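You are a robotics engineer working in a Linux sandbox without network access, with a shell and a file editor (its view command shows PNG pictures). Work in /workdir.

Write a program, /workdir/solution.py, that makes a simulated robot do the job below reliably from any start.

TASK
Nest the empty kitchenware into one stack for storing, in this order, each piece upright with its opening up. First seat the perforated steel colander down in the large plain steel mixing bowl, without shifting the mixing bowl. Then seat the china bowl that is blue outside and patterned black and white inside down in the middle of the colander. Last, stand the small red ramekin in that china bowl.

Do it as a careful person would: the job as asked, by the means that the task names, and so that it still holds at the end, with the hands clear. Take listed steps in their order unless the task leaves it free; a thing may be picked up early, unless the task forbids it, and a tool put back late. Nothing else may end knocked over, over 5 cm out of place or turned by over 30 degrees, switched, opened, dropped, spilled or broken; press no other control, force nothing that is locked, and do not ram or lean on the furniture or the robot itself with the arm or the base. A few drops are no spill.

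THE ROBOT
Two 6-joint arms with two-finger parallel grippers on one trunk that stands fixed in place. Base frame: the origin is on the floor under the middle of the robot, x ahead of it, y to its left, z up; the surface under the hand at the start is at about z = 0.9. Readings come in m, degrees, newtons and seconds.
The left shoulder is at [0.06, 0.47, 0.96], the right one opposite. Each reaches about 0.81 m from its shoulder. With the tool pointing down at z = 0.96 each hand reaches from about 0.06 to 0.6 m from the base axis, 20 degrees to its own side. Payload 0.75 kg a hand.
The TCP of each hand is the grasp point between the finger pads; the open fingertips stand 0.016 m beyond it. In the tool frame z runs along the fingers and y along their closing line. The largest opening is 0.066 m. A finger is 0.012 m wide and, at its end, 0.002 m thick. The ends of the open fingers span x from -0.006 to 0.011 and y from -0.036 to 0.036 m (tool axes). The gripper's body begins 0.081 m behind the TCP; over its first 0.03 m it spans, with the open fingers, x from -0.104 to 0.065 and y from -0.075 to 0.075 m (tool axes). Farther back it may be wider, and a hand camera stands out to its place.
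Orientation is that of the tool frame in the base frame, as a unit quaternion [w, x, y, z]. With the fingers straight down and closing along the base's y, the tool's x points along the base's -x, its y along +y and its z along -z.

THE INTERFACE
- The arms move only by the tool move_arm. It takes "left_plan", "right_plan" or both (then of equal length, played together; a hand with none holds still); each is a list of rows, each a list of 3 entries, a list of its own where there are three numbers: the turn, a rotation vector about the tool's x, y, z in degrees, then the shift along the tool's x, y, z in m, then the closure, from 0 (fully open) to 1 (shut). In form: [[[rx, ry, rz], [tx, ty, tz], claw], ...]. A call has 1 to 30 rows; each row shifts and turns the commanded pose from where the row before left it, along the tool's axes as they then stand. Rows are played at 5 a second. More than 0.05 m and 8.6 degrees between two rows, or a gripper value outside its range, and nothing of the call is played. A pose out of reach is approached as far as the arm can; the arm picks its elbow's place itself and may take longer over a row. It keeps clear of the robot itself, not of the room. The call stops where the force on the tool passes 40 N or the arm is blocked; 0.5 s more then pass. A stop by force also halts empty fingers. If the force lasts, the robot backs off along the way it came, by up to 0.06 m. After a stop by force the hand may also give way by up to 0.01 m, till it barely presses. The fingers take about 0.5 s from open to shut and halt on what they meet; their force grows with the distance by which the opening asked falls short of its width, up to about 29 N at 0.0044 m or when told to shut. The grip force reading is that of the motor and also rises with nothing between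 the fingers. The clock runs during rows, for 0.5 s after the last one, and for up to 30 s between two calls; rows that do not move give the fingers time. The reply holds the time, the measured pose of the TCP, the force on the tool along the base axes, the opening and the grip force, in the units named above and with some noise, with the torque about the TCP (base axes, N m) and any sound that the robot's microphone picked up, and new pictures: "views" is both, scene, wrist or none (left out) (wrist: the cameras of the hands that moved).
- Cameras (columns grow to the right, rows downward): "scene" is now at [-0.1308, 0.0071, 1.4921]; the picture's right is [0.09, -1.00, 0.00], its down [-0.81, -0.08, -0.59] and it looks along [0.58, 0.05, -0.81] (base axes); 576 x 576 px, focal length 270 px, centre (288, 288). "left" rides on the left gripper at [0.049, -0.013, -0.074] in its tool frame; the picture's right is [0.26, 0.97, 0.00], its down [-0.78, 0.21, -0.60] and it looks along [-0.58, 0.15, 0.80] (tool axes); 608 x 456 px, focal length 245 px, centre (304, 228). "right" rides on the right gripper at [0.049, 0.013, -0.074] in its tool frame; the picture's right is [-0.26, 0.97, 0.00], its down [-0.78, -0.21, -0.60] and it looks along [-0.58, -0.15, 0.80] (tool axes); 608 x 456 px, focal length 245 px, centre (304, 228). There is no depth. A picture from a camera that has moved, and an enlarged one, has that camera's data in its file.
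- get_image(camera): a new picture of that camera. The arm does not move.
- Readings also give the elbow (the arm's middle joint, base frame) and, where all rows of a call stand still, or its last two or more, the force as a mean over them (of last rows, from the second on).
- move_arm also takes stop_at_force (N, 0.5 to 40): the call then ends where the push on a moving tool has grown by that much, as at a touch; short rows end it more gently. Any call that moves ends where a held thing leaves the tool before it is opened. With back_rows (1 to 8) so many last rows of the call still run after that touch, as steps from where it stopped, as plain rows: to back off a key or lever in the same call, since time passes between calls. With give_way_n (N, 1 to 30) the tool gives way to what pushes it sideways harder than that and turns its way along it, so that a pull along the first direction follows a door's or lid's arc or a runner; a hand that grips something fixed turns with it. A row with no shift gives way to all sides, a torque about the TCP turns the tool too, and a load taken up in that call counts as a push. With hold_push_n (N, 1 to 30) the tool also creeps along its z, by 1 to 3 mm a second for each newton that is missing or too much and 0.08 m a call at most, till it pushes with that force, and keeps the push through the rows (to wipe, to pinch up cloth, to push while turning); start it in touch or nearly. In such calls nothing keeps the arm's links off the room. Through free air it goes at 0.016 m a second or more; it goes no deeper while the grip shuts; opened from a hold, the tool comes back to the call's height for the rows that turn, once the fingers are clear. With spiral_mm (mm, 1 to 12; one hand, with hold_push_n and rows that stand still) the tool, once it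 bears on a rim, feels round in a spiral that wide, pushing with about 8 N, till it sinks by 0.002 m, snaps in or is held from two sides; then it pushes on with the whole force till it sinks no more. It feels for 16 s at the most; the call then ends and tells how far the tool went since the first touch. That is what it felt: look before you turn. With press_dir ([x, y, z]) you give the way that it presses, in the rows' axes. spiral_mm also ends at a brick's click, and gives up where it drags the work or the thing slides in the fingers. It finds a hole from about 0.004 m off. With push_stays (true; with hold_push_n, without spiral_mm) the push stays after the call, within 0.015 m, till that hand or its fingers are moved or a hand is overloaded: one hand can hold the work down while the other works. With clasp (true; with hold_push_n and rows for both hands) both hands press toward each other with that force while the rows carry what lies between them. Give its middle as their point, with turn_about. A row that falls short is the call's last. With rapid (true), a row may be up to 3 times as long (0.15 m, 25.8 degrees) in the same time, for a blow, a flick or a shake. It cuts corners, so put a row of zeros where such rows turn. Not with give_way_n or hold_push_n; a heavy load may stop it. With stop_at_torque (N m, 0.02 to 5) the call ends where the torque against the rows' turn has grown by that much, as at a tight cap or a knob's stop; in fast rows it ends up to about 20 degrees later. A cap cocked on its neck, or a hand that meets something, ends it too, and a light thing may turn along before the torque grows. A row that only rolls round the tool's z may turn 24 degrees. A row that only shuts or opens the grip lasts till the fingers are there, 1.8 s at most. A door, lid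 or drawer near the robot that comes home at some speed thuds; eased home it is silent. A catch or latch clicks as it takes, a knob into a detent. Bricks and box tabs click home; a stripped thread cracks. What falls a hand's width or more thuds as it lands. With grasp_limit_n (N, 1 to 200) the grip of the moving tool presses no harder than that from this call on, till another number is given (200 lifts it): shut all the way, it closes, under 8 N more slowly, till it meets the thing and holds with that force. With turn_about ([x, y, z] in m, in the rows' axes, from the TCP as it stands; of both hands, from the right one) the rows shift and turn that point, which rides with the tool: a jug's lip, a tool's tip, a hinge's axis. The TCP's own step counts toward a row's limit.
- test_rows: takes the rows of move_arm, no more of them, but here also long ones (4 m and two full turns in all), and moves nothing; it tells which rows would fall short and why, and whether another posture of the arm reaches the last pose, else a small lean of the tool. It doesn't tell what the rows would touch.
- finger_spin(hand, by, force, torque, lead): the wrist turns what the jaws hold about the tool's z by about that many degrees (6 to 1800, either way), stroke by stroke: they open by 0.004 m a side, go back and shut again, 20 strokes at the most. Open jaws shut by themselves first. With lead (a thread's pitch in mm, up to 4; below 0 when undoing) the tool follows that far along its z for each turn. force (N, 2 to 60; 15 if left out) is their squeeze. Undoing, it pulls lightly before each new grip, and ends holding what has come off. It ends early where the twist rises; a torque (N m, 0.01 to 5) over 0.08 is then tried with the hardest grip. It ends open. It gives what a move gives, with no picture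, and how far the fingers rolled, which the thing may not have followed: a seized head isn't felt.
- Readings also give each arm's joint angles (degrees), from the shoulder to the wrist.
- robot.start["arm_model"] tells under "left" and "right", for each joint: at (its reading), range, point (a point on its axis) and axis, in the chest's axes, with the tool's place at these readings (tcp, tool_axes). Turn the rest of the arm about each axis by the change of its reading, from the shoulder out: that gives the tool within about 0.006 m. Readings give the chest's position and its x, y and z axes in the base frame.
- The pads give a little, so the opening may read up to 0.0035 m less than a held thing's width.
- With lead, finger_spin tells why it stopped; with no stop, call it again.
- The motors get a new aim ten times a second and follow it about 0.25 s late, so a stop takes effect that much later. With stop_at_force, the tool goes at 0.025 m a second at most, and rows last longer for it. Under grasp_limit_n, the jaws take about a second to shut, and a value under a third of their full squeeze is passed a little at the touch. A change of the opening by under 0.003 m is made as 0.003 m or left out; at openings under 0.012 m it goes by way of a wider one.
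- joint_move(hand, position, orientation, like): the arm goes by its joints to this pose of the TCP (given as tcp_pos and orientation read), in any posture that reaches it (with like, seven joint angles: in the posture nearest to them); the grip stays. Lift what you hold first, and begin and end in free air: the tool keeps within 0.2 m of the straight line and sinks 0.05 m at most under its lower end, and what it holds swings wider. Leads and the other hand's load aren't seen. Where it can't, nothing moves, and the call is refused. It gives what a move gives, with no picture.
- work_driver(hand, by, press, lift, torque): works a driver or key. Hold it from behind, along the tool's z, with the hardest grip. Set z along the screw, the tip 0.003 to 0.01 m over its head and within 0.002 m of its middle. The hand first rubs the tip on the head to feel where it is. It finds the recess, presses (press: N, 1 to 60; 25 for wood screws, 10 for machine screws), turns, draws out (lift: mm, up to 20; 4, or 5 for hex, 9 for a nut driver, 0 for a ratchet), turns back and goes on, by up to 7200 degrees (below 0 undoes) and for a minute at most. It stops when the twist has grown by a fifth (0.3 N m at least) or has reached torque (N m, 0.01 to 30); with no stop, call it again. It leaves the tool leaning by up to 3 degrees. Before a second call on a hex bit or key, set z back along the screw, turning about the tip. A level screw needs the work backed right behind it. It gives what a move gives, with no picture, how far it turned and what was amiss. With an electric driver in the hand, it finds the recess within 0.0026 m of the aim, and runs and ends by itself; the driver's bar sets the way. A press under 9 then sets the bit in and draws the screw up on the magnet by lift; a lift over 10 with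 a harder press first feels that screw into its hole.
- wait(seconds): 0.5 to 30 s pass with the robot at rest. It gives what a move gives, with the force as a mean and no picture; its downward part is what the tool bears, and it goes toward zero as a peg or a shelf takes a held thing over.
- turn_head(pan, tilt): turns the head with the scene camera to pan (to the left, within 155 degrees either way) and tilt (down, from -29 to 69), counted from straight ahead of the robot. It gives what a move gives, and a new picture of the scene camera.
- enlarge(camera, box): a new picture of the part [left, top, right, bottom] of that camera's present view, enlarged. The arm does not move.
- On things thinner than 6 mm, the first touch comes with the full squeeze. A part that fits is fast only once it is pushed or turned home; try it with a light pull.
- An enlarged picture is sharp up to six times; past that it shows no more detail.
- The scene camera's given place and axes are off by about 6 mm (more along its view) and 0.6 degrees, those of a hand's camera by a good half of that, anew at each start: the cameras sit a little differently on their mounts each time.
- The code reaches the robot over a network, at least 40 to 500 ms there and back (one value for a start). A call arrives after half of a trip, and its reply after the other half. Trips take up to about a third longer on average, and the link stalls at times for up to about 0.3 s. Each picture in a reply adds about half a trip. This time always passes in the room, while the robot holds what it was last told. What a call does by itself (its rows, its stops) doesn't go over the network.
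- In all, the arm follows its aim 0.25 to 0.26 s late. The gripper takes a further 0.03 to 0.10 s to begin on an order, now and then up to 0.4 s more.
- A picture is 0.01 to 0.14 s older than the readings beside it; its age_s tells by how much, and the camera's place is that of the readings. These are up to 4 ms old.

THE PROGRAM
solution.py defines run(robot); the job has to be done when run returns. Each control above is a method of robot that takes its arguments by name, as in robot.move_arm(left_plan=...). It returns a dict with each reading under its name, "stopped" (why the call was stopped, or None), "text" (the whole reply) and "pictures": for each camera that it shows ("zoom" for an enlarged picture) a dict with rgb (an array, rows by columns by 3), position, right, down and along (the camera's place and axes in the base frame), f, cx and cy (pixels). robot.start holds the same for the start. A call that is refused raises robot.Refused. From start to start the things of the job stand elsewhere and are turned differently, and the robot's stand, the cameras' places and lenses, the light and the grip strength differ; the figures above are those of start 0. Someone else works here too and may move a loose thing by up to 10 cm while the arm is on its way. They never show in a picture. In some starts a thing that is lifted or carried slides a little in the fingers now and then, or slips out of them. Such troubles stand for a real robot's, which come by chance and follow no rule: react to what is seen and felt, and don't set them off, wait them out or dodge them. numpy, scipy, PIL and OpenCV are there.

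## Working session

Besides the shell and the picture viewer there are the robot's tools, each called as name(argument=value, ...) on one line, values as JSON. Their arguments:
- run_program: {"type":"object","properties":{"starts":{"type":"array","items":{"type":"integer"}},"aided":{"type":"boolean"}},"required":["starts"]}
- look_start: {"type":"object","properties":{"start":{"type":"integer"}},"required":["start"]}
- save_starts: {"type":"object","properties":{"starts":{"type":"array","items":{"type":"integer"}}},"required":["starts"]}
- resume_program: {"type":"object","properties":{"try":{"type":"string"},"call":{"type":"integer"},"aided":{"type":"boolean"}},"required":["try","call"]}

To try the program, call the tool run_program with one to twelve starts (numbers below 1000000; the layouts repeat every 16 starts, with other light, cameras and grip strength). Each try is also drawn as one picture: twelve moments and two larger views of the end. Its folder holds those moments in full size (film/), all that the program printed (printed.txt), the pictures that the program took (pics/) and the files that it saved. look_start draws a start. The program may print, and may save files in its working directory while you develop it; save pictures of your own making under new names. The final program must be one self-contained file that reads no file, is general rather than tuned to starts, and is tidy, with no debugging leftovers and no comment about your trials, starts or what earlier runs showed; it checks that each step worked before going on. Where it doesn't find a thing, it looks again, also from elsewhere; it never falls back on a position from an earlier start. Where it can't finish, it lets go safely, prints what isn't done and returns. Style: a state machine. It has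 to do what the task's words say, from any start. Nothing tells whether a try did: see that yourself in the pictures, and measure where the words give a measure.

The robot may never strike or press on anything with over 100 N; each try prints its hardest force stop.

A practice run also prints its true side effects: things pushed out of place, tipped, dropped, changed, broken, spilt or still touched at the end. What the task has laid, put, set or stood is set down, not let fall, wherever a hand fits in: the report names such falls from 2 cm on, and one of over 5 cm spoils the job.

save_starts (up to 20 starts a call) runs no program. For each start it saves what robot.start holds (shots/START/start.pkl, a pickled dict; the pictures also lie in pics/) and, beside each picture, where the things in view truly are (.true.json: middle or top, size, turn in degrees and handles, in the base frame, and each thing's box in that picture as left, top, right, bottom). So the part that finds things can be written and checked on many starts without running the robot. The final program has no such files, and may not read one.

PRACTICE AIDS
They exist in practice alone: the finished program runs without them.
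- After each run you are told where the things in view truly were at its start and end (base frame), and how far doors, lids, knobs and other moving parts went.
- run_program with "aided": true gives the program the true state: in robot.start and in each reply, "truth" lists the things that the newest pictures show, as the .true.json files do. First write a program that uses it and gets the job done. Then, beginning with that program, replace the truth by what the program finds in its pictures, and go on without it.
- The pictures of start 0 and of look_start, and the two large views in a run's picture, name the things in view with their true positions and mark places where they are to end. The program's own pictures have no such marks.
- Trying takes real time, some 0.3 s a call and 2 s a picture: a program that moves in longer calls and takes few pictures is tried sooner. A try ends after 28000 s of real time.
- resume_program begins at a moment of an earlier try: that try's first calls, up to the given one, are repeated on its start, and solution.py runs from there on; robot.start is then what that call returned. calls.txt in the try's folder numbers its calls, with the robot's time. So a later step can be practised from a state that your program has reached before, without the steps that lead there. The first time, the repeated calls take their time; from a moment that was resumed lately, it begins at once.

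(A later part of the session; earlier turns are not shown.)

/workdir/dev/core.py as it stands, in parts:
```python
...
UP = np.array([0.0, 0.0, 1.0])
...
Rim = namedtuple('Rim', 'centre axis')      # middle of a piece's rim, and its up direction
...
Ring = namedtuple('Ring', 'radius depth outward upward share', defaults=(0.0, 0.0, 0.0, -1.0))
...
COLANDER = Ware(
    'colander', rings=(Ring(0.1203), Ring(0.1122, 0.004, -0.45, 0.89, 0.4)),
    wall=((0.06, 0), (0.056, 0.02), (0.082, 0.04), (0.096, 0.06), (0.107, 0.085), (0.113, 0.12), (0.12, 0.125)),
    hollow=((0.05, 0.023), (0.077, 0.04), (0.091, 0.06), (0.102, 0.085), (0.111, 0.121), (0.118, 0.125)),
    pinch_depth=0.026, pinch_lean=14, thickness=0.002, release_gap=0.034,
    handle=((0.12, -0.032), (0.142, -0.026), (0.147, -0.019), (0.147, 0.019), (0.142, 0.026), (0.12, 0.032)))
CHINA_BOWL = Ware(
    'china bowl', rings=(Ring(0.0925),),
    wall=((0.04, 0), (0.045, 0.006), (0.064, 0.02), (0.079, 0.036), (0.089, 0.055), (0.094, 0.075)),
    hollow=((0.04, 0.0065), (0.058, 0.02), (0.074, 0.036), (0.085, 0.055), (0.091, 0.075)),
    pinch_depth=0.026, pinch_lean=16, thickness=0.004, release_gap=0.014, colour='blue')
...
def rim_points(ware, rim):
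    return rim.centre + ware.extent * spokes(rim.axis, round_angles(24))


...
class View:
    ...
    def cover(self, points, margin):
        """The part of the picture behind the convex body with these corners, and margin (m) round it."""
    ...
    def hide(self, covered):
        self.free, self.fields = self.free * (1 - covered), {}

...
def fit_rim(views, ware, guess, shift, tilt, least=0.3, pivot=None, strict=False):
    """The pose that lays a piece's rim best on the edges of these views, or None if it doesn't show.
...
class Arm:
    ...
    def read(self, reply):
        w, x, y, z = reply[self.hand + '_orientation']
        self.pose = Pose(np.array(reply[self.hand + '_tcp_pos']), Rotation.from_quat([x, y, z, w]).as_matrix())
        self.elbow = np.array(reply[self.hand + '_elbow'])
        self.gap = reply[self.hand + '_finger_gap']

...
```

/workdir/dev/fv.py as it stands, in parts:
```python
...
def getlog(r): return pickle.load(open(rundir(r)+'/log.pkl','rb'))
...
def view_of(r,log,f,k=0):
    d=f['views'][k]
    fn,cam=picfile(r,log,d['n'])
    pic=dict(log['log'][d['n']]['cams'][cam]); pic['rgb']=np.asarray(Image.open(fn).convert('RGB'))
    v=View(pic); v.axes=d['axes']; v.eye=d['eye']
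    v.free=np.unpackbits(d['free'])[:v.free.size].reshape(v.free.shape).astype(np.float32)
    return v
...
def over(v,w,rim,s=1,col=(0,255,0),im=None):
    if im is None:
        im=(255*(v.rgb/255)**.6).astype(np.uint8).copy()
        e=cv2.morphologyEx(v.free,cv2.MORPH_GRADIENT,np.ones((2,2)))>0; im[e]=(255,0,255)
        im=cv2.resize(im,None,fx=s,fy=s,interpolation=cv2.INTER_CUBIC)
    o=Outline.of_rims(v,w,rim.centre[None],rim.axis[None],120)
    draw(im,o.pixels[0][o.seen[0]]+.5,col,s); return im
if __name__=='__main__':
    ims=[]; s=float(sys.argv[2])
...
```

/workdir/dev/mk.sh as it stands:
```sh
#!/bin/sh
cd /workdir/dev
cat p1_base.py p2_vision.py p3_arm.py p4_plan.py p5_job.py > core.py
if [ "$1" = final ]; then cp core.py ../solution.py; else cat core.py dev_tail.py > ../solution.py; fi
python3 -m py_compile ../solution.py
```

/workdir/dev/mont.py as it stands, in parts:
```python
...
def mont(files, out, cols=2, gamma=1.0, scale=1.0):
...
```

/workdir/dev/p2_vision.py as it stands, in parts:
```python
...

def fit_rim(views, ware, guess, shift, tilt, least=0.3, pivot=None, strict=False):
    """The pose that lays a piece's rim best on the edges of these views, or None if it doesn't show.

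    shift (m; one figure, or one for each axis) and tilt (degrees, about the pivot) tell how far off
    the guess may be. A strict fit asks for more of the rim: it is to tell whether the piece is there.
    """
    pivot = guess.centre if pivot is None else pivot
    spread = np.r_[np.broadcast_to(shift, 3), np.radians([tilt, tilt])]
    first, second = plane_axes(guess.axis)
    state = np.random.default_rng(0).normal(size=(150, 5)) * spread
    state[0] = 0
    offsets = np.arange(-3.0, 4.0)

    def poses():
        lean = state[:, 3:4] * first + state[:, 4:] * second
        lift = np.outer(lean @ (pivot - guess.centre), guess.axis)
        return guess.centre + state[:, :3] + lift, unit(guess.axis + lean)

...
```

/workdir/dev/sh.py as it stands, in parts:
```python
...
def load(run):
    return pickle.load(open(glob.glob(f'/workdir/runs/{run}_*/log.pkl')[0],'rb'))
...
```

View /workdir/pics/a.png

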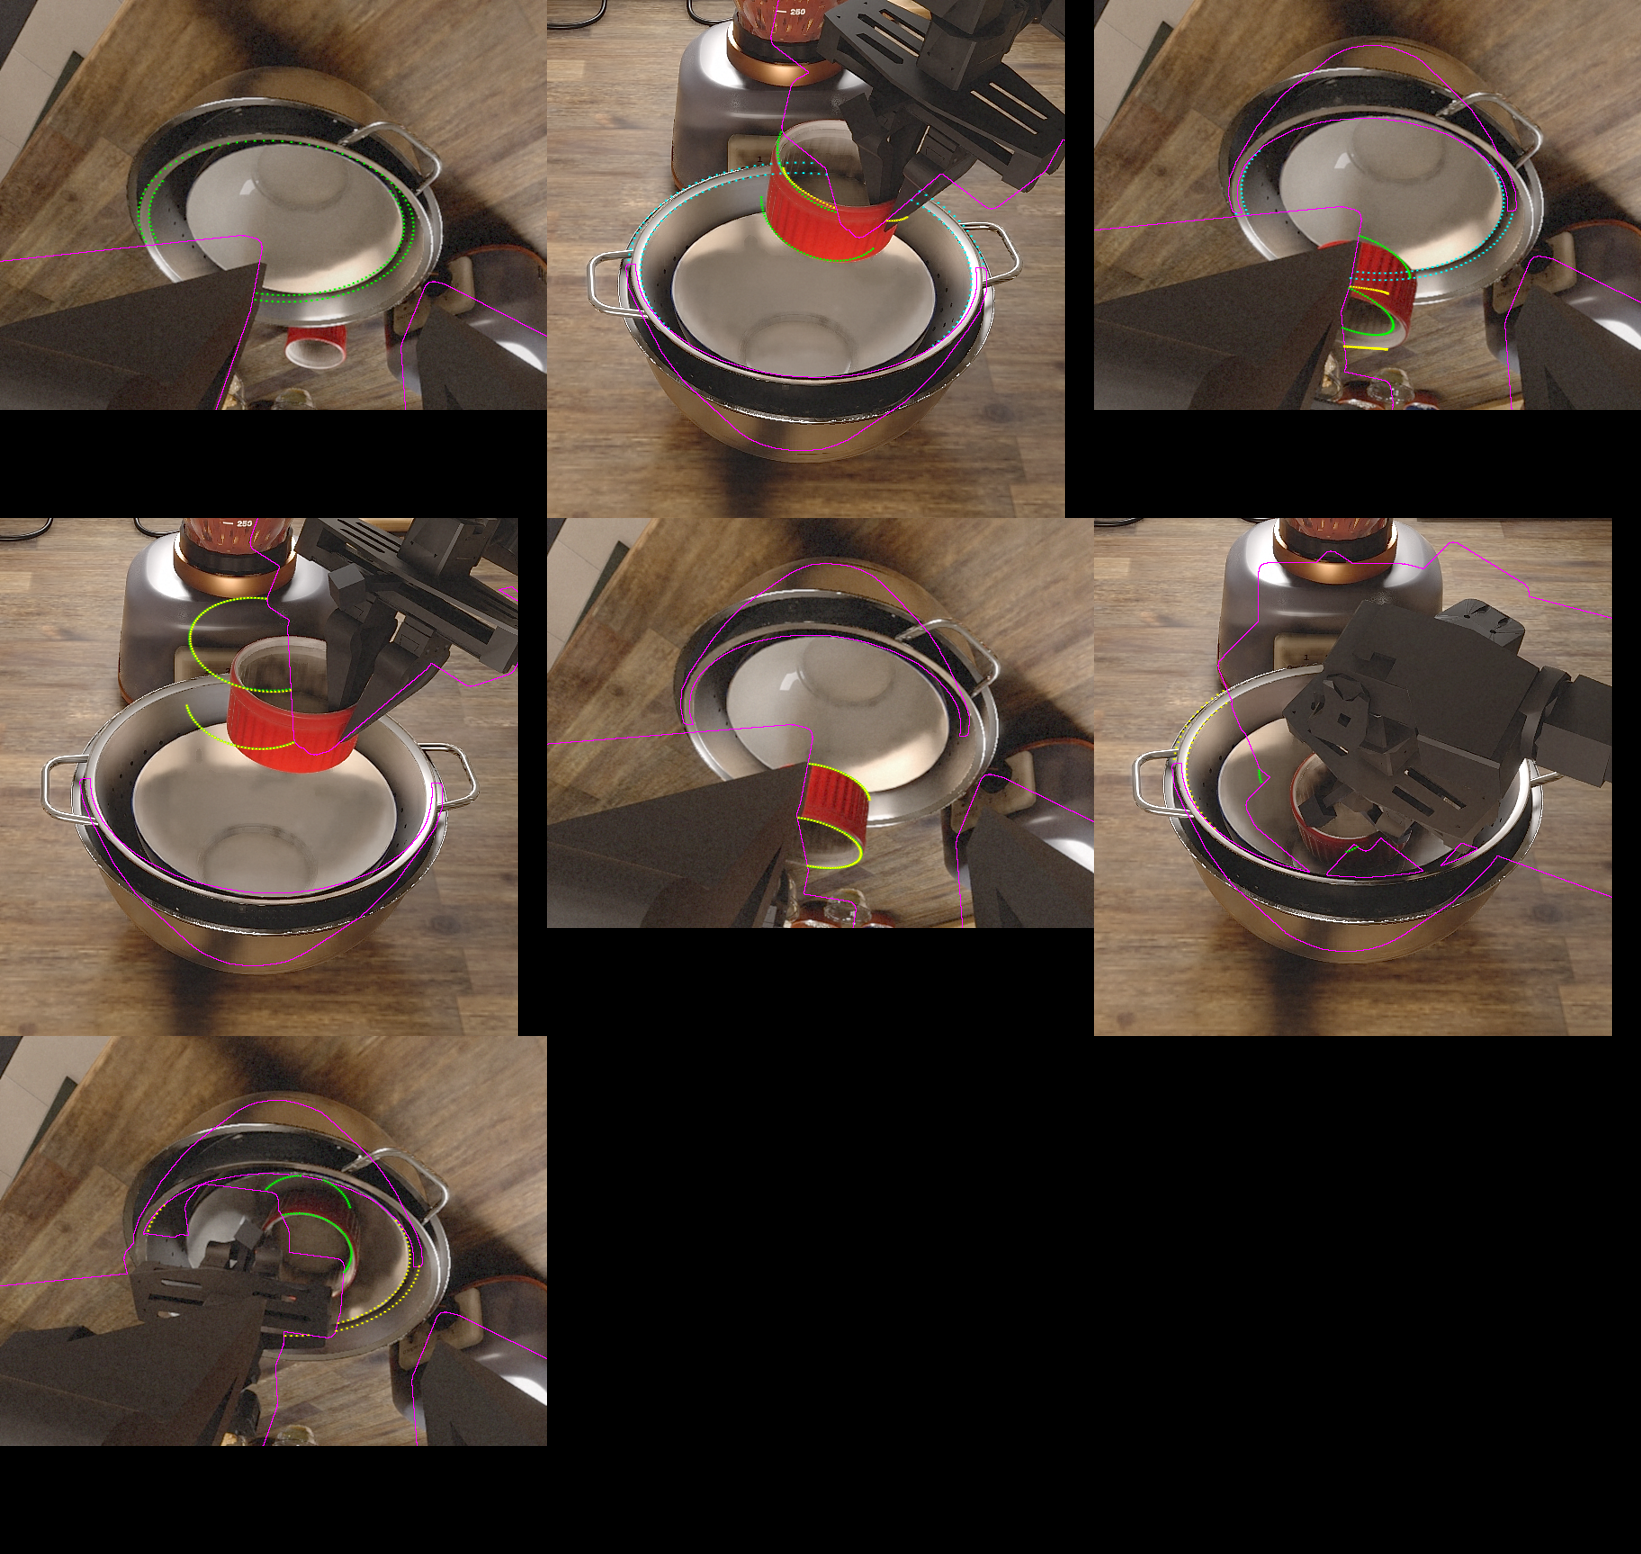

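```bash
cd /workdir/dev; cat > t40.py <<'E'
import glob,re,pickle,sys,numpy as np
for f in sorted(glob.glob('../runs/0[0-9][0-9]_*/log.pkl')):
    if int(f.split('/')[2][:3])<7: continue
    F=[x for x in pickle.load(open(f,'rb'))['fits'] if x.get('state')=='sight_stack' and x['views'][0]['cam']!='scene' and x['shift']==0.008]
    out=[]
    for x in F:
        if not x['truth']: continue
        c,a=x['rim']; h=.125
        out.append(f"{x['ware'][:3]} {x['views'][0]['cam'][0]} {x['support']:.2f} {((c-h/2*a-x['truth']['centre'])*1000).round().astype(int)} {np.degrees(a[:2]).round().astype(int)}")
    print(f.split('/')[2].replace('start',''),' | '.join(out[1:5]))
E
python3 t40.py | cut -c1-150 | tail -72
python3 - <<'E'
import pickle
L=pickle.load(open('/workdir/runs/018_start1000/log.pkl','rb'))['log']
for n in (287,289,292): print(n,L[n]['text'][:420].replace('\n',' / '),L[n]['right_joint angles'],L[n]['right_orientation'])
E
```

```text
007_10 mix l 0.72 [7 0 0] [-2 -1] | mix r 0.74 [-4 -7  2] [1 0] | col l 0.86 [ 9 -1 -1] [ 1 -3] | col l 0.83 [ 9 -1 -1] [ 0 -3]
007_11 col l 0.83 [  4   6 -11] [-1 -2] | col l 0.84 [  4   6 -10] [ 0 -2]
007_12 col l 0.90 [-20  -1  -5] [ 3 -3] | col l 0.80 [-20  -2  -5] [ 0 -2]
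007_13 col l 0.63 [10  5 14] [-5 -1] | col l 0.64 [15  1  8] [-6  0] | col l 0.90 [19 -3  6] [-4  0]
007_15 mix l 0.80 [ 41  -4 -17] [ 1 -3] | mix l 0.82 [ 44  -4 -18] [ 1 -3] | mix l 0.84 [ 44  -4 -17] [ 1 -3] | mix l 0.82 [ 44  -5 -17] [ 1 -3]
007_3 col l 0.60 [-16  -2   6] [-1  0] | col l 0.81 [ -8 -12  -1] [2 0]
007_4 mix r 0.79 [-16   3  -3] [-1  1] | col l 0.84 [39 13  4] [-5 -6] | col l 0.91 [39 13  2] [-4 -3]
007_5 col l 0.67 [-5 -3  2] [-2  1] | col l 0.90 [ 1 -9 -2] [3 2]
007_6 col l 0.83 [  4  31 -21] [ 2 -3] | col l 0.83 [  5  31 -21] [ 1 -3] | col l 0.58 [ -4  40 -13] [ 0 -5]
007_8 col l 0.85 [-14 -13  11] [2 2] | col l 0.89 [-14 -13  12] [1 1] | col l 0.87 [-15 -13  11] [1 1]
007_9 mix r 0.72 [-12   7  10] [-2  0] | col l 0.84 [ 2 13  0] [2 0] | col l 0.85 [ 3 13  0] [2 0] | col l 0.84 [ 3 12  0] [1 1]
008_16 col l 0.79 [-4 -3  3] [ 3 -1] | col l 0.85 [-4 -3  3] [2 0]
008_18 col l 0.82 [  3  28 -16] [ 5 -4] | col l 0.84 [  3  28 -16] [ 2 -3]
008_20 col l 0.82 [37 13  5] [-5 -6] | col l 0.86 [36 12  5] [-5 -6]
008_22 mix r 0.78 [ 23 -40  -9] [-1  5] | col l 0.85 [  5  33 -19] [ 4 -3] | col l 0.83 [  5  33 -19] [ 5 -3] | col l 0.81 [  5  33 -19] [ 5 -3]
008_23 col l 0.81 [ -2  15 -16] [ 5 -2] | col l 0.76 [ -3  15 -16] [ 5 -2]
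008_28 col l 0.88 [-14  -5  -5] [ 3 -2] | col l 0.82 [-15  -6  -5] [ 1 -1]
008_30 col l 0.86 [ -5 -20  19] [1 1] | col l 0.86 [ -5 -19  19] [0 1]
008_31 col l 0.86 [24  8 -2] [ 1 -3] | col l 0.79 [23  8 -1] [-1 -2]
009_17 mix r 0.72 [-26  17   5] [ 2 -3] | mix r 0.72 [-26  17   5] [ 2 -3] | mix r 0.71 [-25  16   5] [ 2 -3] | mix r 0.70 [-26  17   5] [ 2 -3]
009_19 col l 0.83 [-16 -10   4] [5 1] | col l 0.84 [-17  -9   5] [1 1]
009_21 col l 0.91 [-4 -7  4] [6 3] | col l 0.84 [-3 -8  4] [5 2] | col l 0.82 [-3 -8  5] [5 2]
009_24 col l 0.83 [ -5 -20  10] [3 1] | col l 0.79 [ -5 -21  10] [3 1]
009_25 col l 0.79 [ 9  8 -5] [4 0] | col l 0.76 [10  9 -4] [4 0] | col l 0.73 [ 9  9 -5] [4 0]
009_26 col l 0.84 [ 7  4 -4] [ 1 -3] | col l 0.80 [ 7  3 -4] [-2 -1]
009_27 col l 0.83 [ 0 17 -9] [ 3 -3] | col l 0.87 [ 0 18 -9] [ 2 -3]
009_29 col l 0.87 [17  1  2] [ 2 -1] | col l 0.88 [17  1  3] [ 2 -1] | col l 0.81 [17  1  3] [1 0] | col l 0.80 [17  1  3] [ 1 -1]
009_34 col l 0.87 [-1 31 -8] [ 4 -3] | col l 0.87 [-2 31 -8] [ 0 -3]
009_38 col l 0.83 [  4  26 -20] [ 5 -2] | col l 0.81 [  4  27 -19] [ 5 -2]
009_46 col l 0.87 [ -5 -24  20] [1 0] | col l 0.83 [ -4 -24  20] [-2  1]
009_54 col l 0.85 [ 10  29 -20] [ 4 -2] | col l 0.81 [ 10  28 -20] [ 4 -2] | col l 0.64 [  5  35 -15] [-3 -5]
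010_17 col l 0.86 [  3  32 -13] [ 3 -5] | col l 0.86 [  3  32 -13] [ 3 -5] | col l 0.88 [  3  32 -13] [ 3 -5] | col l 0.85 [  4  32 -13] [ 3 -5]
010_19 mix r 0.76 [-32 -16 -10] [3 2] | col l 0.82 [-16  -9   4] [5 2] | col l 0.83 [-16 -10   4] [4 2]
010_2 col l 0.83 [  1  25 -14] [ 3 -3] | col l 0.83 [  2  25 -13] [ 3 -3] | col l 0.86 [  1  25 -13] [ 0 -4]
010_22 col l 0.83 [  5  33 -19] [ 5 -1] | col l 0.84 [  5  33 -19] [ 5 -1] | col l 0.84 [  5  33 -19] [ 5 -1] | col l 0.85 [  5  33 -19] [ 5 -1]
010_29 col l 0.83 [17  1  3] [0 0]
010_39 col l 0.86 [ -3  15 -18] [5 0] | col l 0.81 [ -2  15 -18] [4 0]
010_4 col l 0.82 [40 13  3] [-2 -5] | col l 0.88 [39 13  2] [-3 -3]
010_46 col l 0.85 [ -5 -23  20] [1 2] | col l 0.83 [ -5 -23  20] [1 2] | col l 0.85 [ -5 -23  20] [-1  1]
010_47 col l 0.84 [18 18  5] [ 1 -1] | col l 0.77 [17 18  5] [ 1 -1]
010_6 col l 0.85 [  4  31 -22] [ 3 -2] | col l 0.83 [  4  31 -22] [ 3 -2] | col l 0.81 [  4  32 -21] [ 2 -4]
011_17 col l 0.83 [  4  31 -13] [ 0 -4] | col l 0.84 [  4  31 -13] [ 0 -4] | col l 0.83 [  4  31 -13] [-1 -4]
011_2 col l 0.83 [  1  25 -14] [ 4 -2] | col l 0.84 [  1  25 -13] [ 4 -2] | col l 0.82 [  1  25 -13] [ 4 -2]
011_22 col l 0.86 [  5  33 -19] [ 4 -3] | col l 0.80 [  5  33 -19] [ 4 -2] | col l 0.82 [  5  33 -20] [ 4 -2]
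011_29 col l 0.82 [18  1  3] [1 0] | col l 0.48 [ 12 -10 -37] [ 0 -5] | col l 0.79 [17  1  3] [1 1]
011_39 mix r 0.80 [ 9  2 15] [-1 -1] | mix r 0.81 [ 9  1 16] [-1 -1] | mix r 0.81 [ 9  1 16] [-1 -1] | mix r 0.81 [ 9  1 16] [-1 -1]
011_46 col l 0.86 [ -4 -23  20] [1 2] | col l 0.85 [ -4 -24  20] [-1  1]
011_62 col l 0.83 [ -5 -22  12] [1 1] | col l 0.84 [ -5 -22  12] [-2  0]
011_72 col l 0.86 [ -6 -14   3] [3 2] | col l 0.80 [ -6 -14   3] [3 2]
012_100 col l 0.79 [43 16  1] [-3 -6] | col l 0.82 [44 16  1] [-4 -4]
012_101 col l 0.85 [-5 -8  0] [6 4] | col l 0.85 [-5 -8  0] [6 3]
012_102 col l 0.81 [  4  34 -23] [ 5 -1] | col l 0.76 [  3  34 -23] [ 3 -3]
012_103 col l 0.81 [  3   7 -19] [5 0] | col l 0.79 [  3   6 -19] [5 0]
012_104 col l 0.85 [-11 -14   8] [3 2] | col l 0.79 [-11 -15   8] [3 2]
012_105 col l 0.78 [ 0 12  1] [3 1] | col l 0.76 [ 0 12  0] [3 1]
012_106 mix r 0.77 [-6 -4 -3] [1 0] | col l 0.86 [ 5  2 -1] [ 1 -2] | col l 0.80 [ 6  1 -1] [ 1 -2]
012_107 col l 0.82 [-3 11 -5] [ 3 -1] | col l 0.84 [-5 11 -4] [ 1 -2]
012_108 col l 0.86 [-21  -1  -5] [ 3 -1] | col l 0.84 [-20  -2  -5] [4 0]
012_109 col l 0.81 [11  4  5] [2 0] | col l 0.81 [11  4  5] [2 0] | col l 0.81 [12  4  5] [2 0]
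012_110 mix r 0.72 [10 12 12] [-2  0] | col l 0.79 [-14 -13  19] [1 1] | col l 0.80 [-14 -13  19] [1 1]
012_39 mix r 0.80 [ 9  1 16] [-1 -1] | col l 0.85 [ -2  15 -18] [ 5 -1] | col l 0.79 [ -3  15 -18] [ 5 -1]
013_29 col l 0.79 [17  1  3] [-5 -1] | col l 0.78 [17  1  3] [-5 -1]
014_29 col l 0.82 [17  1  2] [-5 -1] | col l 0.82 [17  1  3] [-5 -1]
015_100 mix r 0.75 [-16   0  -3] [-1  1] | col l 0.78 [44 17  1] [-4 -6] | col l 0.84 [43 16  1] [-6 -2]
015_101 col l 0.84 [-6 -8 -1] [6 4]
015_102 mix r 0.80 [ 11 -39 -14] [-1  5] | mix r 0.81 [ 11 -39 -15] [-1  5] | col l 0.81 [  4  34 -23] [ 5 -2] | col l 0.81 [  3  34 -23] [ 5 -2]
015_104 col l 0.86 [-12 -15   8] [3 2] | col l 0.80 [-12 -15   8] [3 1]
015_105 col l 0.77 [-1 12  1] [3 1] | col l 0.67 [-12  18  13] [-1 -1]
015_106 col l 0.86 [ 5  2 -1] [ 1 -1] | col l 0.68 [0 9 4] [-7 -3]
015_108 col l 0.87 [-21  -1  -6] [4 0] | col l 0.84 [-20  -1  -5] [4 0]
018_1000 col l 0.84 [ -3 -21   9] [3 3] | col l 0.83 [ -3 -21   9] [3 3] | col l 0.56 [ -6 -44 -22] [10  1] | col l 0.50 [ -6 -43 -23] [9 0]
018_1001 col l 0.82 [ 9  6 -2] [4 1] | col l 0.81 [ 9  6 -2] [4 1] | col l 0.80 [ 9  6 -2] [4 1]
287 clock: 466.4 / left_tcp_pos: [0.2497, 0.1562, 1.2881] / left_orientation: [0.215, 0.467, 0.849, -0.118] / left_force: [-1.4, -0.3, 0.3] / left_torque: [0.23, 0.1, 0.03] / left_finger_gap: 0.0338 / left_grasp_force: 0.1 / left_joint angles: [59.3, -1.8, 0.0, 49.5, -0.9, 104.0, 1.2] / left_elbow: [0.086, 0.4269, 1.2622] / right_tcp_pos: [0.6137, -0.2616, 1.1035] / right_orientation: [0.014, 0.926, 0.233, 0.297] / right_force: [-23.7, -8.7,  [22.8, 26.6, 0.0, 50.7, -6.9, 68.8, 175.1] [0.014, 0.926, 0.233, 0.297]
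289 clock: 468.9 / left_tcp_pos: [0.2498, 0.1562, 1.2881] / left_orientation: [0.215, 0.467, 0.849, -0.118] / left_force: [-0.9, -1.2, 0.5] / left_torque: [0.2, 0.05, 0.07] / left_finger_gap: 0.0338 / left_grasp_force: 0.2 / left_joint angles: [59.3, -1.8, 0.0, 49.5, -0.9, 104.0, 1.2] / left_elbow: [0.086, 0.4269, 1.2622] / right_tcp_pos: [0.6251, -0.266, 1.1067] / right_orientation: [0.014, 0.92, 0.225, 0.321] / right_force: [-12.1, -5.0, -5 [22.0, 26.6, 0.0, 51.2, -7.2, 65.3, 175.3] [0.014, 0.92, 0.225, 0.321]
292 clock: 472.6 / left_tcp_pos: [0.2499, 0.1561, 1.2882] / left_orientation: [0.216, 0.468, 0.849, -0.118] / left_force: [0.4, -0.4, 0.6] / left_torque: [0.14, 0.04, 0.06] / left_finger_gap: 0.0338 / left_grasp_force: 0.0 / left_joint angles: [59.3, -1.8, 0.0, 49.5, -0.9, 103.9, 1.2] / left_elbow: [0.086, 0.4269, 1.2622] / right_tcp_pos: [0.6401, -0.2692, 1.0927] / right_orientation: [0.013, 0.912, 0.219, 0.347] / right_force: [27.2, 11.0, 8 [21.1, 26.7, 0.0, 55.2, -7.4, 58.0, 175.6] [0.013, 0.912, 0.219, 0.347]
```

```bash
cd /workdir/dev; cat > t41.py <<'E'
from fv import *
from dataclasses import replace
import multiprocessing as mp
np.set_printoptions(precision=0,suppress=True)
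def cases():
    for f in sorted(glob.glob('../runs/0[0-9][0-9]_*/log.pkl')):
        name=f.split('/')[2]
        if int(name[:3])<7: continue
        r=f"{int(name[:3])}_{name.split('start')[1]}"
        log=pickle.load(open(f,'rb')); F=log['fits']
        ref=None; china=None; k=0
        for i,x in enumerate(F):
            if x.get('state')=='inspect' and x['ware']=='china bowl' and x['ok']: china=Rim(*x['rim'])
            if x.get('state')=='sight_stack' and x['views'][0]['cam']!='scene' and x['shift']==0.025 and x['ware']=='colander':
                z=F[i+1]
                if z['shift']!=0.008: continue
                ram=any(y['ware']=='ramekin' for y in F[:i])
                if not ram:
                    if z['support']>.75: ref=(z['views'][0]['cam'],np.array(z['rim'][0])-x['guess'][0])
                elif china is not None and k<2:
                    k+=1; yield r,i,china,(ref[1] if ref and ref[0]==z['views'][0]['cam'] else None)
def one(c):
    r,i,china,ref=c; log=getlog(r); x,z=log['fits'][i:i+2]
    v,vz=view_of(r,log,x),view_of(r,log,z); g=Rim(*x['guess'])
    S={}
    def J(ware,rim,score,strict): S['s']=score; return rim
    core.judged=J
    def rep(f): return f"{S['s']:.2f} {np.linalg.norm(f.centre-g.centre-ref)*1000 if ref is not None else -1:3.0f}"
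    out=[]
    f=fit_rim([v],COLANDER,g,.025,3.); out.append(rep(f)); f=fit_rim([vz],COLANDER,f,.008,2.); out.append(rep(f)+' |')
    depth=(g.centre-china.centre)@g.axis
    W=replace(COLANDER,rings=COLANDER.rings+(Ring(.0925,depth,-1.,0.,-.2),))
    f=fit_rim([v],W,g,.025,3.); out.append(rep(f)); f0=f; f=fit_rim([vz],COLANDER,f,.004,2.); out.append(rep(f)+' |')
    f=fit_rim([v],CHINA_BOWL,china,.025,3.); off=f.centre-china.centre; out.append(rep(Rim(g.centre+off,UP)))
    vm=copy(vz); vm.hide(vm.cover(rim_points(CHINA_BOWL,f),.002))
    f=fit_rim([vm],COLANDER,Rim(g.centre+off,g.axis),.006,3.); out.append(rep(f))
    return f"{r:8s} "+' '.join(out)
if __name__=='__main__':
    with mp.Pool(4) as p:
        for l in p.imap(one,list(cases())): print(l)
E
nproc; OMP_NUM_THREADS=1 python3 t41.py 2>&1 | tail -100
```

```text
2
7_1      0.75   1 0.81   1 | 0.81   2 0.81   1 | 0.95   3 0.80   1
7_10     0.79   2 0.83   1 | 0.80   1 0.83   1 | 0.87   2 0.82   1
7_11     0.72   2 0.84   1 | 0.75   4 0.84   1 | 0.87   8 0.83   1
7_12     0.76   0 0.80   1 | 0.78   1 0.80   1 | 0.92   5 0.55  13
7_13     0.77  -1 0.90  -1 | 0.74  -1 0.90  -1 | 0.79  -1 0.57  -1
7_3      0.73  -1 0.81  -1 | 0.71  -1 0.81  -1 | 0.89  -1 0.79  -1
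7_4      0.74   8 0.91   1 | 0.88   3 0.91   0 | 0.83  58 0.56  42
7_5      0.85  -1 0.90  -1 | 0.78  -1 0.90  -1 | 0.84  -1 0.60  -1
7_6      0.67   2 0.83   1 | 0.69  14 0.82   1 | 0.86   8 0.58  16
7_6      0.62  18 0.58  14 | 0.69  15 0.58  15 | 0.87   9 0.55  17
7_8      0.76   4 0.89   0 | 0.73   4 0.89   1 | 0.99   5 0.88   0
7_8      0.78   2 0.87   0 | 0.75   4 0.87   0 | 0.97   5 0.87   0
7_9      0.82   2 0.84   1 | 0.73   2 0.84   1 | 0.92   2 0.82   1
8_16     0.73   2 0.85   1 | 0.69   3 0.85   1 | 0.87   6 0.84   1
8_18     0.76   2 0.84   1 | 0.80   2 0.84   1 | 0.96   2 0.83   1
8_20     0.74   6 0.86   1 | 0.75   9 0.86   1 | 0.83  44 0.73  31
8_22     0.76   1 0.83   1 | 0.76   4 0.83   1 | 0.88   6 0.82   1
8_22     0.77   1 0.81   1 | 0.74   2 0.81   1 | 0.88   3 0.80   1
8_23     0.77   1 0.76   1 | 0.78   1 0.75   1 | 0.90   1 0.74   1
8_28     0.72   4 0.82   1 | 0.68   7 0.82   1 | 0.87   5 0.82   1
8_30     0.85   1 0.86   1 | 0.74   2 0.86   1 | 0.87   1 0.84   1
8_31     0.74   2 0.79   1 | 0.78   3 0.79   1 | 0.70  67 0.51  48
9_19     0.71  16 0.84   1 | 0.78   2 0.84   1 | 0.87 113 0.31 113
9_21     0.78   1 0.84   1 | 0.81   2 0.84   1 | 0.87   7 0.81   1
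9_21     0.84   1 0.82   1 | 0.83   2 0.82   1 | 0.87 104 0.29  97
9_24     0.69  12 0.79   0 | 0.73   4 0.79   0 | 0.74  57 0.57  36
9_25     0.59  16 0.76   0 | 0.64   6 0.76   0 | 0.87   8 0.73   0
9_25     0.57  16 0.73   0 | 0.65   8 0.73   0 | 0.84   8 0.70   0
9_26     0.61  10 0.80   1 | 0.73   5 0.80   1 | 0.73  20 0.64  17
9_27     0.77   1 0.87   0 | 0.80   0 0.87   0 | 0.87   5 0.85   0
9_29     0.69   2 0.81   0 | 0.71   4 0.81   1 | 0.75  72 0.46  66
9_29     0.68   2 0.80   1 | 0.70   5 0.80   1 | 0.73  71 0.48  62
9_34     0.78   2 0.87   1 | 0.83   4 0.87   2 | 0.90   6 0.62  15
9_38     0.81   4 0.81   1 | 0.81   6 0.81   1 | 0.91  19 0.61  12
9_46     0.82   1 0.83   1 | 0.75   4 0.83   1 | 0.75  63 0.46  61
9_54     0.70  10 0.64  10 | 0.72  11 0.64  10 | 0.84  14 0.65  10
10_17    0.80   1 0.85   0 | 0.78   2 0.85   0 | 0.88   4 0.84   0
10_19    0.72   3 0.83   1 | 0.73   3 0.83   1 | 0.86   3 0.81   1
10_2     0.66   4 0.86   0 | 0.63   5 0.86   1 | 0.90   8 0.85   0
10_39    0.73   1 0.81   1 | 0.74   3 0.81   1 | 0.88   3 0.62   2
10_4     0.78   1 0.88   1 | 0.79   3 0.88   1 | 0.85   8 0.61  18
10_46    0.82   2 0.85   1 | 0.79   2 0.85   1 | 0.92   1 0.83   1
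10_47    0.69  10 0.77   0 | 0.72   3 0.77   1 | 0.79 110 0.35 110
10_6     0.66   4 0.81   2 | 0.69   5 0.81   2 | 0.83   6 0.80   2
11_17    0.76   1 0.83   1 | 0.79   4 0.83   2 | 0.86   6 0.80   1
11_2     0.66   3 0.84   1 | 0.74   2 0.84   1 | 0.85  12 0.84   1
11_2     0.67   1 0.82   1 | 0.73   2 0.82   1 | 0.85  10 0.82   1
11_22    0.72   3 0.80   2 | 0.76   4 0.80   1 | 0.77 114 0.25 112
11_22    0.73   3 0.82   1 | 0.72   4 0.82   1 | 0.75 101 0.30 105
11_29    0.54  41 0.48  43 | 0.65   7 0.81   1 | 0.68  32 0.61  33
11_29    0.63   1 0.79   1 | 0.65  10 0.79   1 | 0.77  69 0.46  61
11_46    0.81   1 0.85   1 | 0.75   2 0.85   1 | 0.79  49 0.58  35
11_62    0.75   2 0.84   0 | 0.76   3 0.84   0 | 0.86   7 0.83   1
11_72    0.72   1 0.80   1 | 0.77   2 0.80   1 | 0.79   9 0.76   1
12_100   0.68  11 0.82   1 | 0.75   3 0.83   1 | 0.70  59 0.48  54
12_101   0.78   2 0.85   1 | 0.74   3 0.85   1 | 0.74  46 0.55  21
12_102   0.67   1 0.76   0 | 0.73   2 0.76   1 | 0.70  30 0.59  19
12_103   0.66   1 0.79   1 | 0.72   2 0.79   1 | 0.88   5 0.77   1
12_104   0.78   1 0.79   1 | 0.72   2 0.79   1 | 0.80  76 0.38  68
12_105   0.67   2 0.76   1 | 0.62   6 0.76   1 | 0.82   5 0.74   1
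12_106   0.66   4 0.80   1 | 0.74   2 0.80   1 | 0.85   3 0.78   1
12_107   0.75   1 0.84   0 | 0.72   3 0.84   0 | 0.83   6 0.82   0
12_108   0.80   2 0.84   1 | 0.74   6 0.84   1 | 0.84   5 0.83   1
12_109   0.74   2 0.81   1 | 0.75   1 0.81   1 | 0.84   5 0.79   1
12_110   0.73   2 0.80   1 | 0.67   4 0.80   1 | 0.78   5 0.78   1
12_39    0.73   1 0.79   1 | 0.71   3 0.79   1 | 0.75  70 0.47  48
multiprocessing.pool.RemoteTraceback: 
"""
Traceback (most recent call last):
  File "/workdir/dev/t41.py", line 24, in one
    v,vz=view_of(r,log,x),view_of(r,log,z); g=Rim(*x['guess'])
         ~~~~~~~^^^^^^^^^
  File "/workdir/dev/fv.py", line 17, in view_of
    fn,cam=picfile(r,log,d['n'])
           ~~~~~~~^^^^^^^^^^^^^^
  File "/workdir/dev/fv.py", line 13, in picfile
    assert files[k].endswith(cam+'.png'),(files[k],cam)
           ~~~~~~~~~~~~~~~~~^^^^^^^^^^^^
AssertionError: ('/workdir/runs/013_start29/pics/097_zoom.png', 'left')
"""

The above exception was the direct cause of the following exception:

Traceback (most recent call last):
  File "/workdir/dev/t41.py", line 40, in <module>
    for l in p.imap(one,list(cases())): print(l)
             ~~~~~~^^^^^^^^^^^^^^^^^^^
AssertionError: ('/workdir/runs/013_start29/pics/097_zoom.png', 'left')
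```

```bash
cd /workdir/dev; cat > t42.py <<'E'
from t41 import *
def one(c):
    r,i,china,ref=c; log=getlog(r); x,z=log['fits'][i:i+2]
    v,vz=view_of(r,log,x),view_of(r,log,z); g=Rim(*x['guess'])
    S={}
    def J(ware,rim,score,strict): S['s']=score; return rim
    core.judged=J
    def rep(f): return f"{S['s']:.2f} {np.linalg.norm(f.centre-g.centre-ref)*1000 if ref is not None else -1:3.0f}"
    out=[]
    t=Rim(g.centre+ref,g.axis)
    f=fit_rim([v],COLANDER,t,.002,2.); out.append('true '+rep(f)); ft=f=fit_rim([vz],COLANDER,t,.002,2.); out.append(rep(f)+' | old')
    f=f0=fit_rim([v],COLANDER,g,.025,3.); out.append(rep(f)); fo=f=fit_rim([vz],COLANDER,f,.008,2.); out.append(rep(f)+' | wide')
    f=fit_rim([vz],COLANDER,f0,.018,3.); out.append(rep(f)); f=fit_rim([vz],COLANDER,g,.025,3.); out.append(rep(f)+' | comp')
    depth=(g.centre-china.centre)@g.axis
    W=replace(COLANDER,rings=COLANDER.rings+(Ring(.0925,depth,-1.,0.,-.2),))
    f=fit_rim([v],W,g,.025,3.); out.append(rep(f)); f=fit_rim([vz],W,f,.012,3.); out.append(rep(f));  f=fit_rim([vz],COLANDER,f,.004,2.); out.append(rep(f))
    im=over(vz,COLANDER,ft); im=over(vz,COLANDER,fo,1,(255,0,0),im)
    return f"{r:8s} "+' '.join(out), im
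if __name__=='__main__':
    C=[c for c in cases() if c[0] in ('7_6','9_54','11_29','15_105','15_106','18_1000','9_25','9_26','7_4') and c[3] is not None]
    ims=[]
    with mp.Pool(2) as p:
        for l,im in p.imap(one,C): print(l); ims.append(im)
    mont([ims[k] for k in (2,6,7,9,10,11)],'/workdir/pics/a.png',3)
E
OMP_NUM_THREADS=1 python3 t42.py 2>&1 | tail -30
```

```text
7_4      true 0.83   1 0.91   1 | old 0.74   8 0.91   1 | wide 0.91   1 0.91   1 | comp 0.88   3 0.91   0 0.91   1
7_6      true 0.65   0 0.83   0 | old 0.67   2 0.83   1 | wide 0.83   1 0.83   1 | comp 0.69  14 0.69   1 0.83   1
7_6      true 0.64   1 0.79   1 | old 0.62  18 0.58  14 | wide 0.79   1 0.79   1 | comp 0.69  15 0.61  10 0.79   2
9_25     true 0.59   2 0.76   0 | old 0.59  16 0.76   0 | wide 0.76   0 0.76   0 | comp 0.64   6 0.64   1 0.76   1
9_25     true 0.58   2 0.73   0 | old 0.57  16 0.73   0 | wide 0.73   0 0.73   0 | comp 0.65   8 0.57   6 0.73   0
9_26     true 0.66   1 0.80   1 | old 0.61  10 0.80   1 | wide 0.80   1 0.80   1 | comp 0.73   5 0.75   0 0.80   1
9_54     true 0.68   2 0.79   0 | old 0.70  10 0.64  10 | wide 0.79   0 0.79   0 | comp 0.72  11 0.60  16 0.63  11
11_29    true 0.64   1 0.81   1 | old 0.54  41 0.48  43 | wide 0.81   1 0.81   1 | comp 0.65   7 0.79   1 0.81   1
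11_29    true 0.63   1 0.79   1 | old 0.63   1 0.79   1 | wide 0.79   1 0.79   1 | comp 0.65  10 0.78   1 0.79   1
15_105   true 0.76   3 0.82   1 | old 0.67  15 0.67  19 | wide 0.70   9 0.82   1 | comp 0.75  10 0.75   5 0.82   2
15_106   true 0.63   2 0.81   2 | old 0.63  12 0.68  12 | wide 0.81   3 0.81   3 | comp 0.70  10 0.70  11 0.68  12
18_1000  true 0.69   2 0.78   1 | old 0.77  42 0.56  41 | wide 0.56  42 0.78   1 | comp 0.71  10 0.52   6 0.78   1
18_1000  true 0.69   2 0.81   1 | old 0.71  48 0.50  41 | wide 0.81   1 0.81   1 | comp 0.71   5 0.68   1 0.81   1
```

View /workdir/pics/a.png

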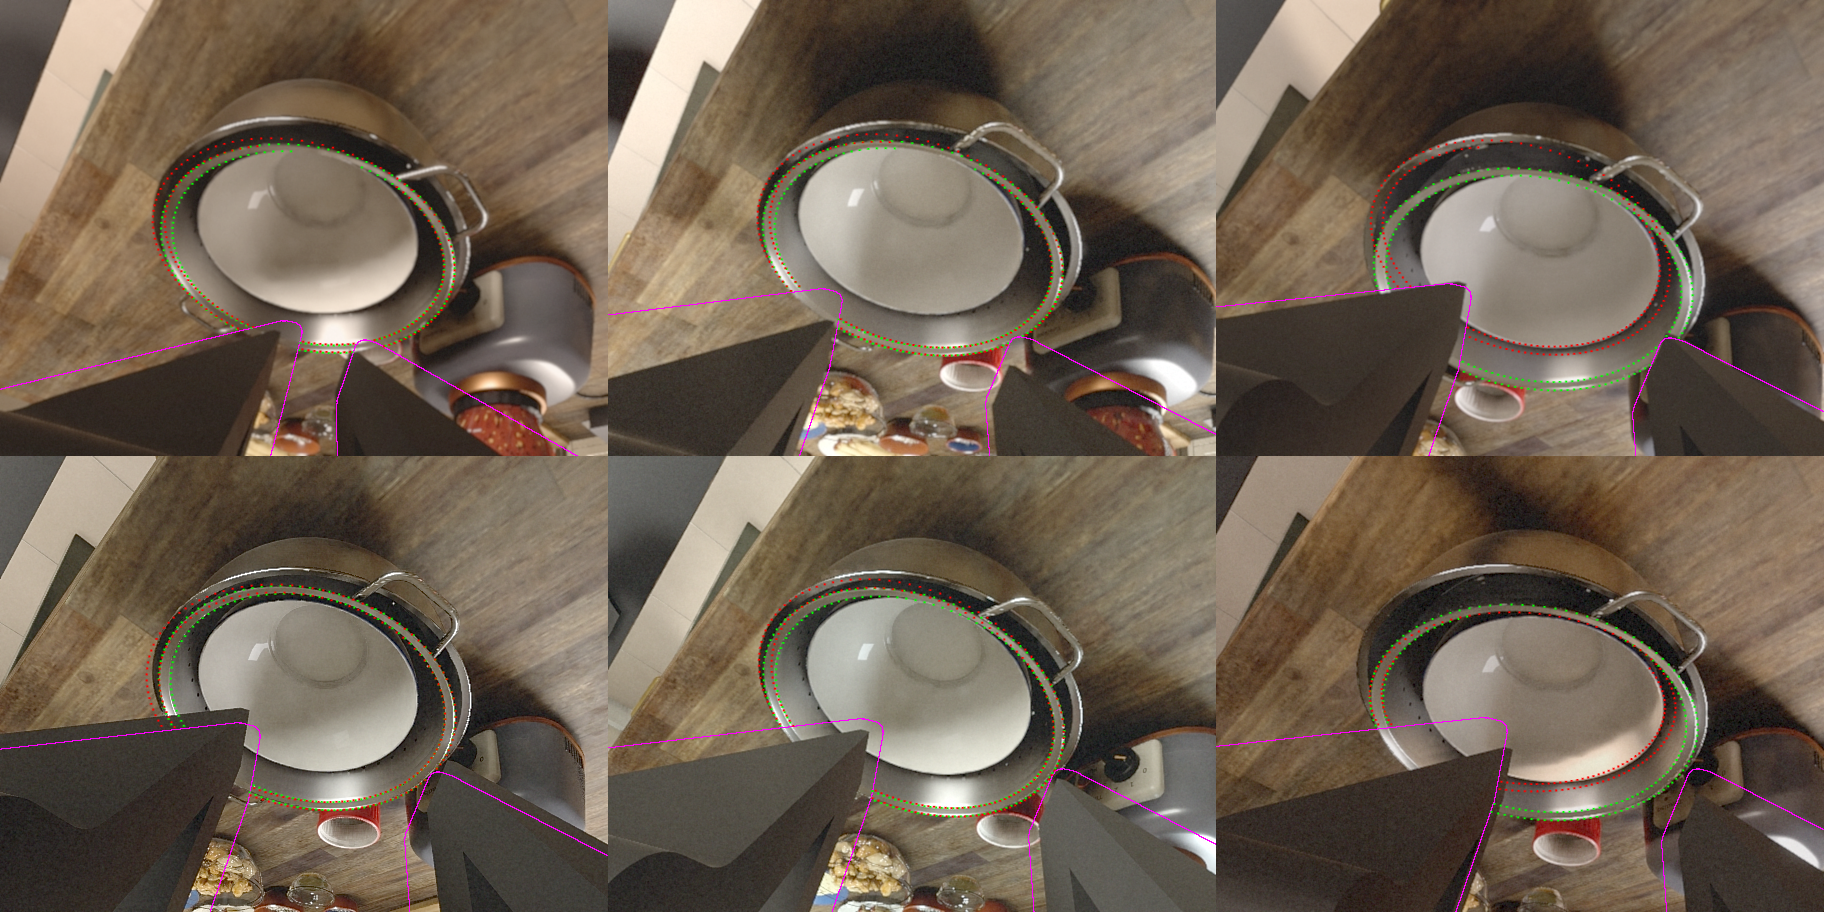

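```bash
cd /workdir/dev; python3 - <<'E'
s=open('p2_vision.py').read()
s=s.replace("def fit_rim(views, ware, guess, shift, tilt, least=0.3, pivot=None, strict=False):","def fit_rim(views, ware, guess, shift, tilt, least=0.3, pivot=None, strict=False, tries=150):")
s=s.replace("normal(size=(150, 5))","normal(size=(tries, 5))")
open('p2_vision.py','w').write(s)
E
./mk.sh; cat > t43.py <<'E'
from t41 import *
import time
def cases():
    for f in sorted(glob.glob('../runs/0[0-9][0-9]_*/log.pkl')):
        name=f.split('/')[2]
        if int(name[:3])<7 or int(name[:3]) in (13,14,17): continue
        r=f"{int(name[:3])}_{name.split('start')[1]}"
        F=pickle.load(open(f,'rb'))['fits']; seen={}
        for i,x in enumerate(F):
            if x.get('state')=='sight_stack' and x['shift']==0.008 and x['views'][0]['cam']!='scene':
                key=(x['ware'],any(y['ware']=='ramekin' for y in F[:i]))
                seen[key]=seen.get(key,0)+1
                if seen[key]<=1+key[1]: yield r,i,'hand',key[1]
            elif x.get('state')=='sight_stack' and x['views'][0]['cam']=='scene' and x['ware']=='colander':
                key=('h',any(y['ware']=='ramekin' for y in F[:i]))
                seen[key]=seen.get(key,0)+1
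                if seen[key]<=1: yield r,i,'head',key[1]
def one(c):
    r,i,kind,ram=c; log=getlog(r); z=log['fits'][i]; x=log['fits'][i-1] if kind=='hand' else z
    vz=view_of(r,log,z); g=Rim(*x['guess']); w=WN[z['ware']]
    S={}
    def J(ware,rim,score,strict): S['s']=score; return rim
    core.judged=J
    res=[(z['support'],z['rim'][0])]
    for n in (150,600):
        t0=time.time(); f=fit_rim([vz],w,g,*((.025,3.) if kind=='hand' else ((.008,.008,.002),1.)),tries=n); res.append((S['s'],f.centre)); t=time.time()-t0
    best=max(res,key=lambda a:a[0])
    return r,kind,w.name,ram,[(round(float(s),2),round(np.linalg.norm(c-best[1])*1000)) for s,c in res],t
if __name__=='__main__':
    with mp.Pool(2) as p: R=list(p.imap(one,list(cases())))
    for l in R:
        if max(d for s,d in l[4])>2 or (l[1]=='hand' and l[4][2][0]<.7): print(*l[:5])
    for k in ('hand','head'):
        for w in ('mixing bowl','colander'):
            s=[l[4][2][0] for l in R if l[1]==k and l[2]==w]
            if s: print(k,w,len(s),[round(float(v),2) for v in np.percentile(s,[0,5,50])])
    print(np.mean([l[5] for l in R]))
E
OMP_NUM_THREADS=1 python3 t43.py 2>&1 | tail -50
```

```text
7_13 hand colander False [(0.63, 14), (0.86, 0), (0.86, 0)]
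7_3 hand colander False [(0.6, 13), (0.79, 0), (0.79, 0)]
7_5 hand colander False [(0.67, 10), (0.88, 0), (0.88, 0)]
7_6 hand colander True [(0.58, 13), (0.79, 0), (0.79, 0)]
9_27 hand mixing bowl False [(0.68, 0), (0.68, 0), (0.68, 0)]
9_54 hand colander True [(0.64, 10), (0.79, 0), (0.79, 0)]
11_29 hand colander True [(0.48, 44), (0.81, 0), (0.81, 0)]
15_105 hand colander True [(0.67, 18), (0.82, 0), (0.82, 0)]
15_106 hand colander True [(0.68, 9), (0.81, 0), (0.81, 0)]
18_1000 hand colander True [(0.56, 41), (0.78, 0), (0.78, 0)]
18_1000 hand colander True [(0.5, 41), (0.81, 0), (0.81, 0)]
hand mixing bowl 71 [0.68, 0.71, 0.77]
hand colander 144 [0.73, 0.77, 0.83]
head colander 133 [0.68, 0.71, 0.77]
0.28618403892407474
```

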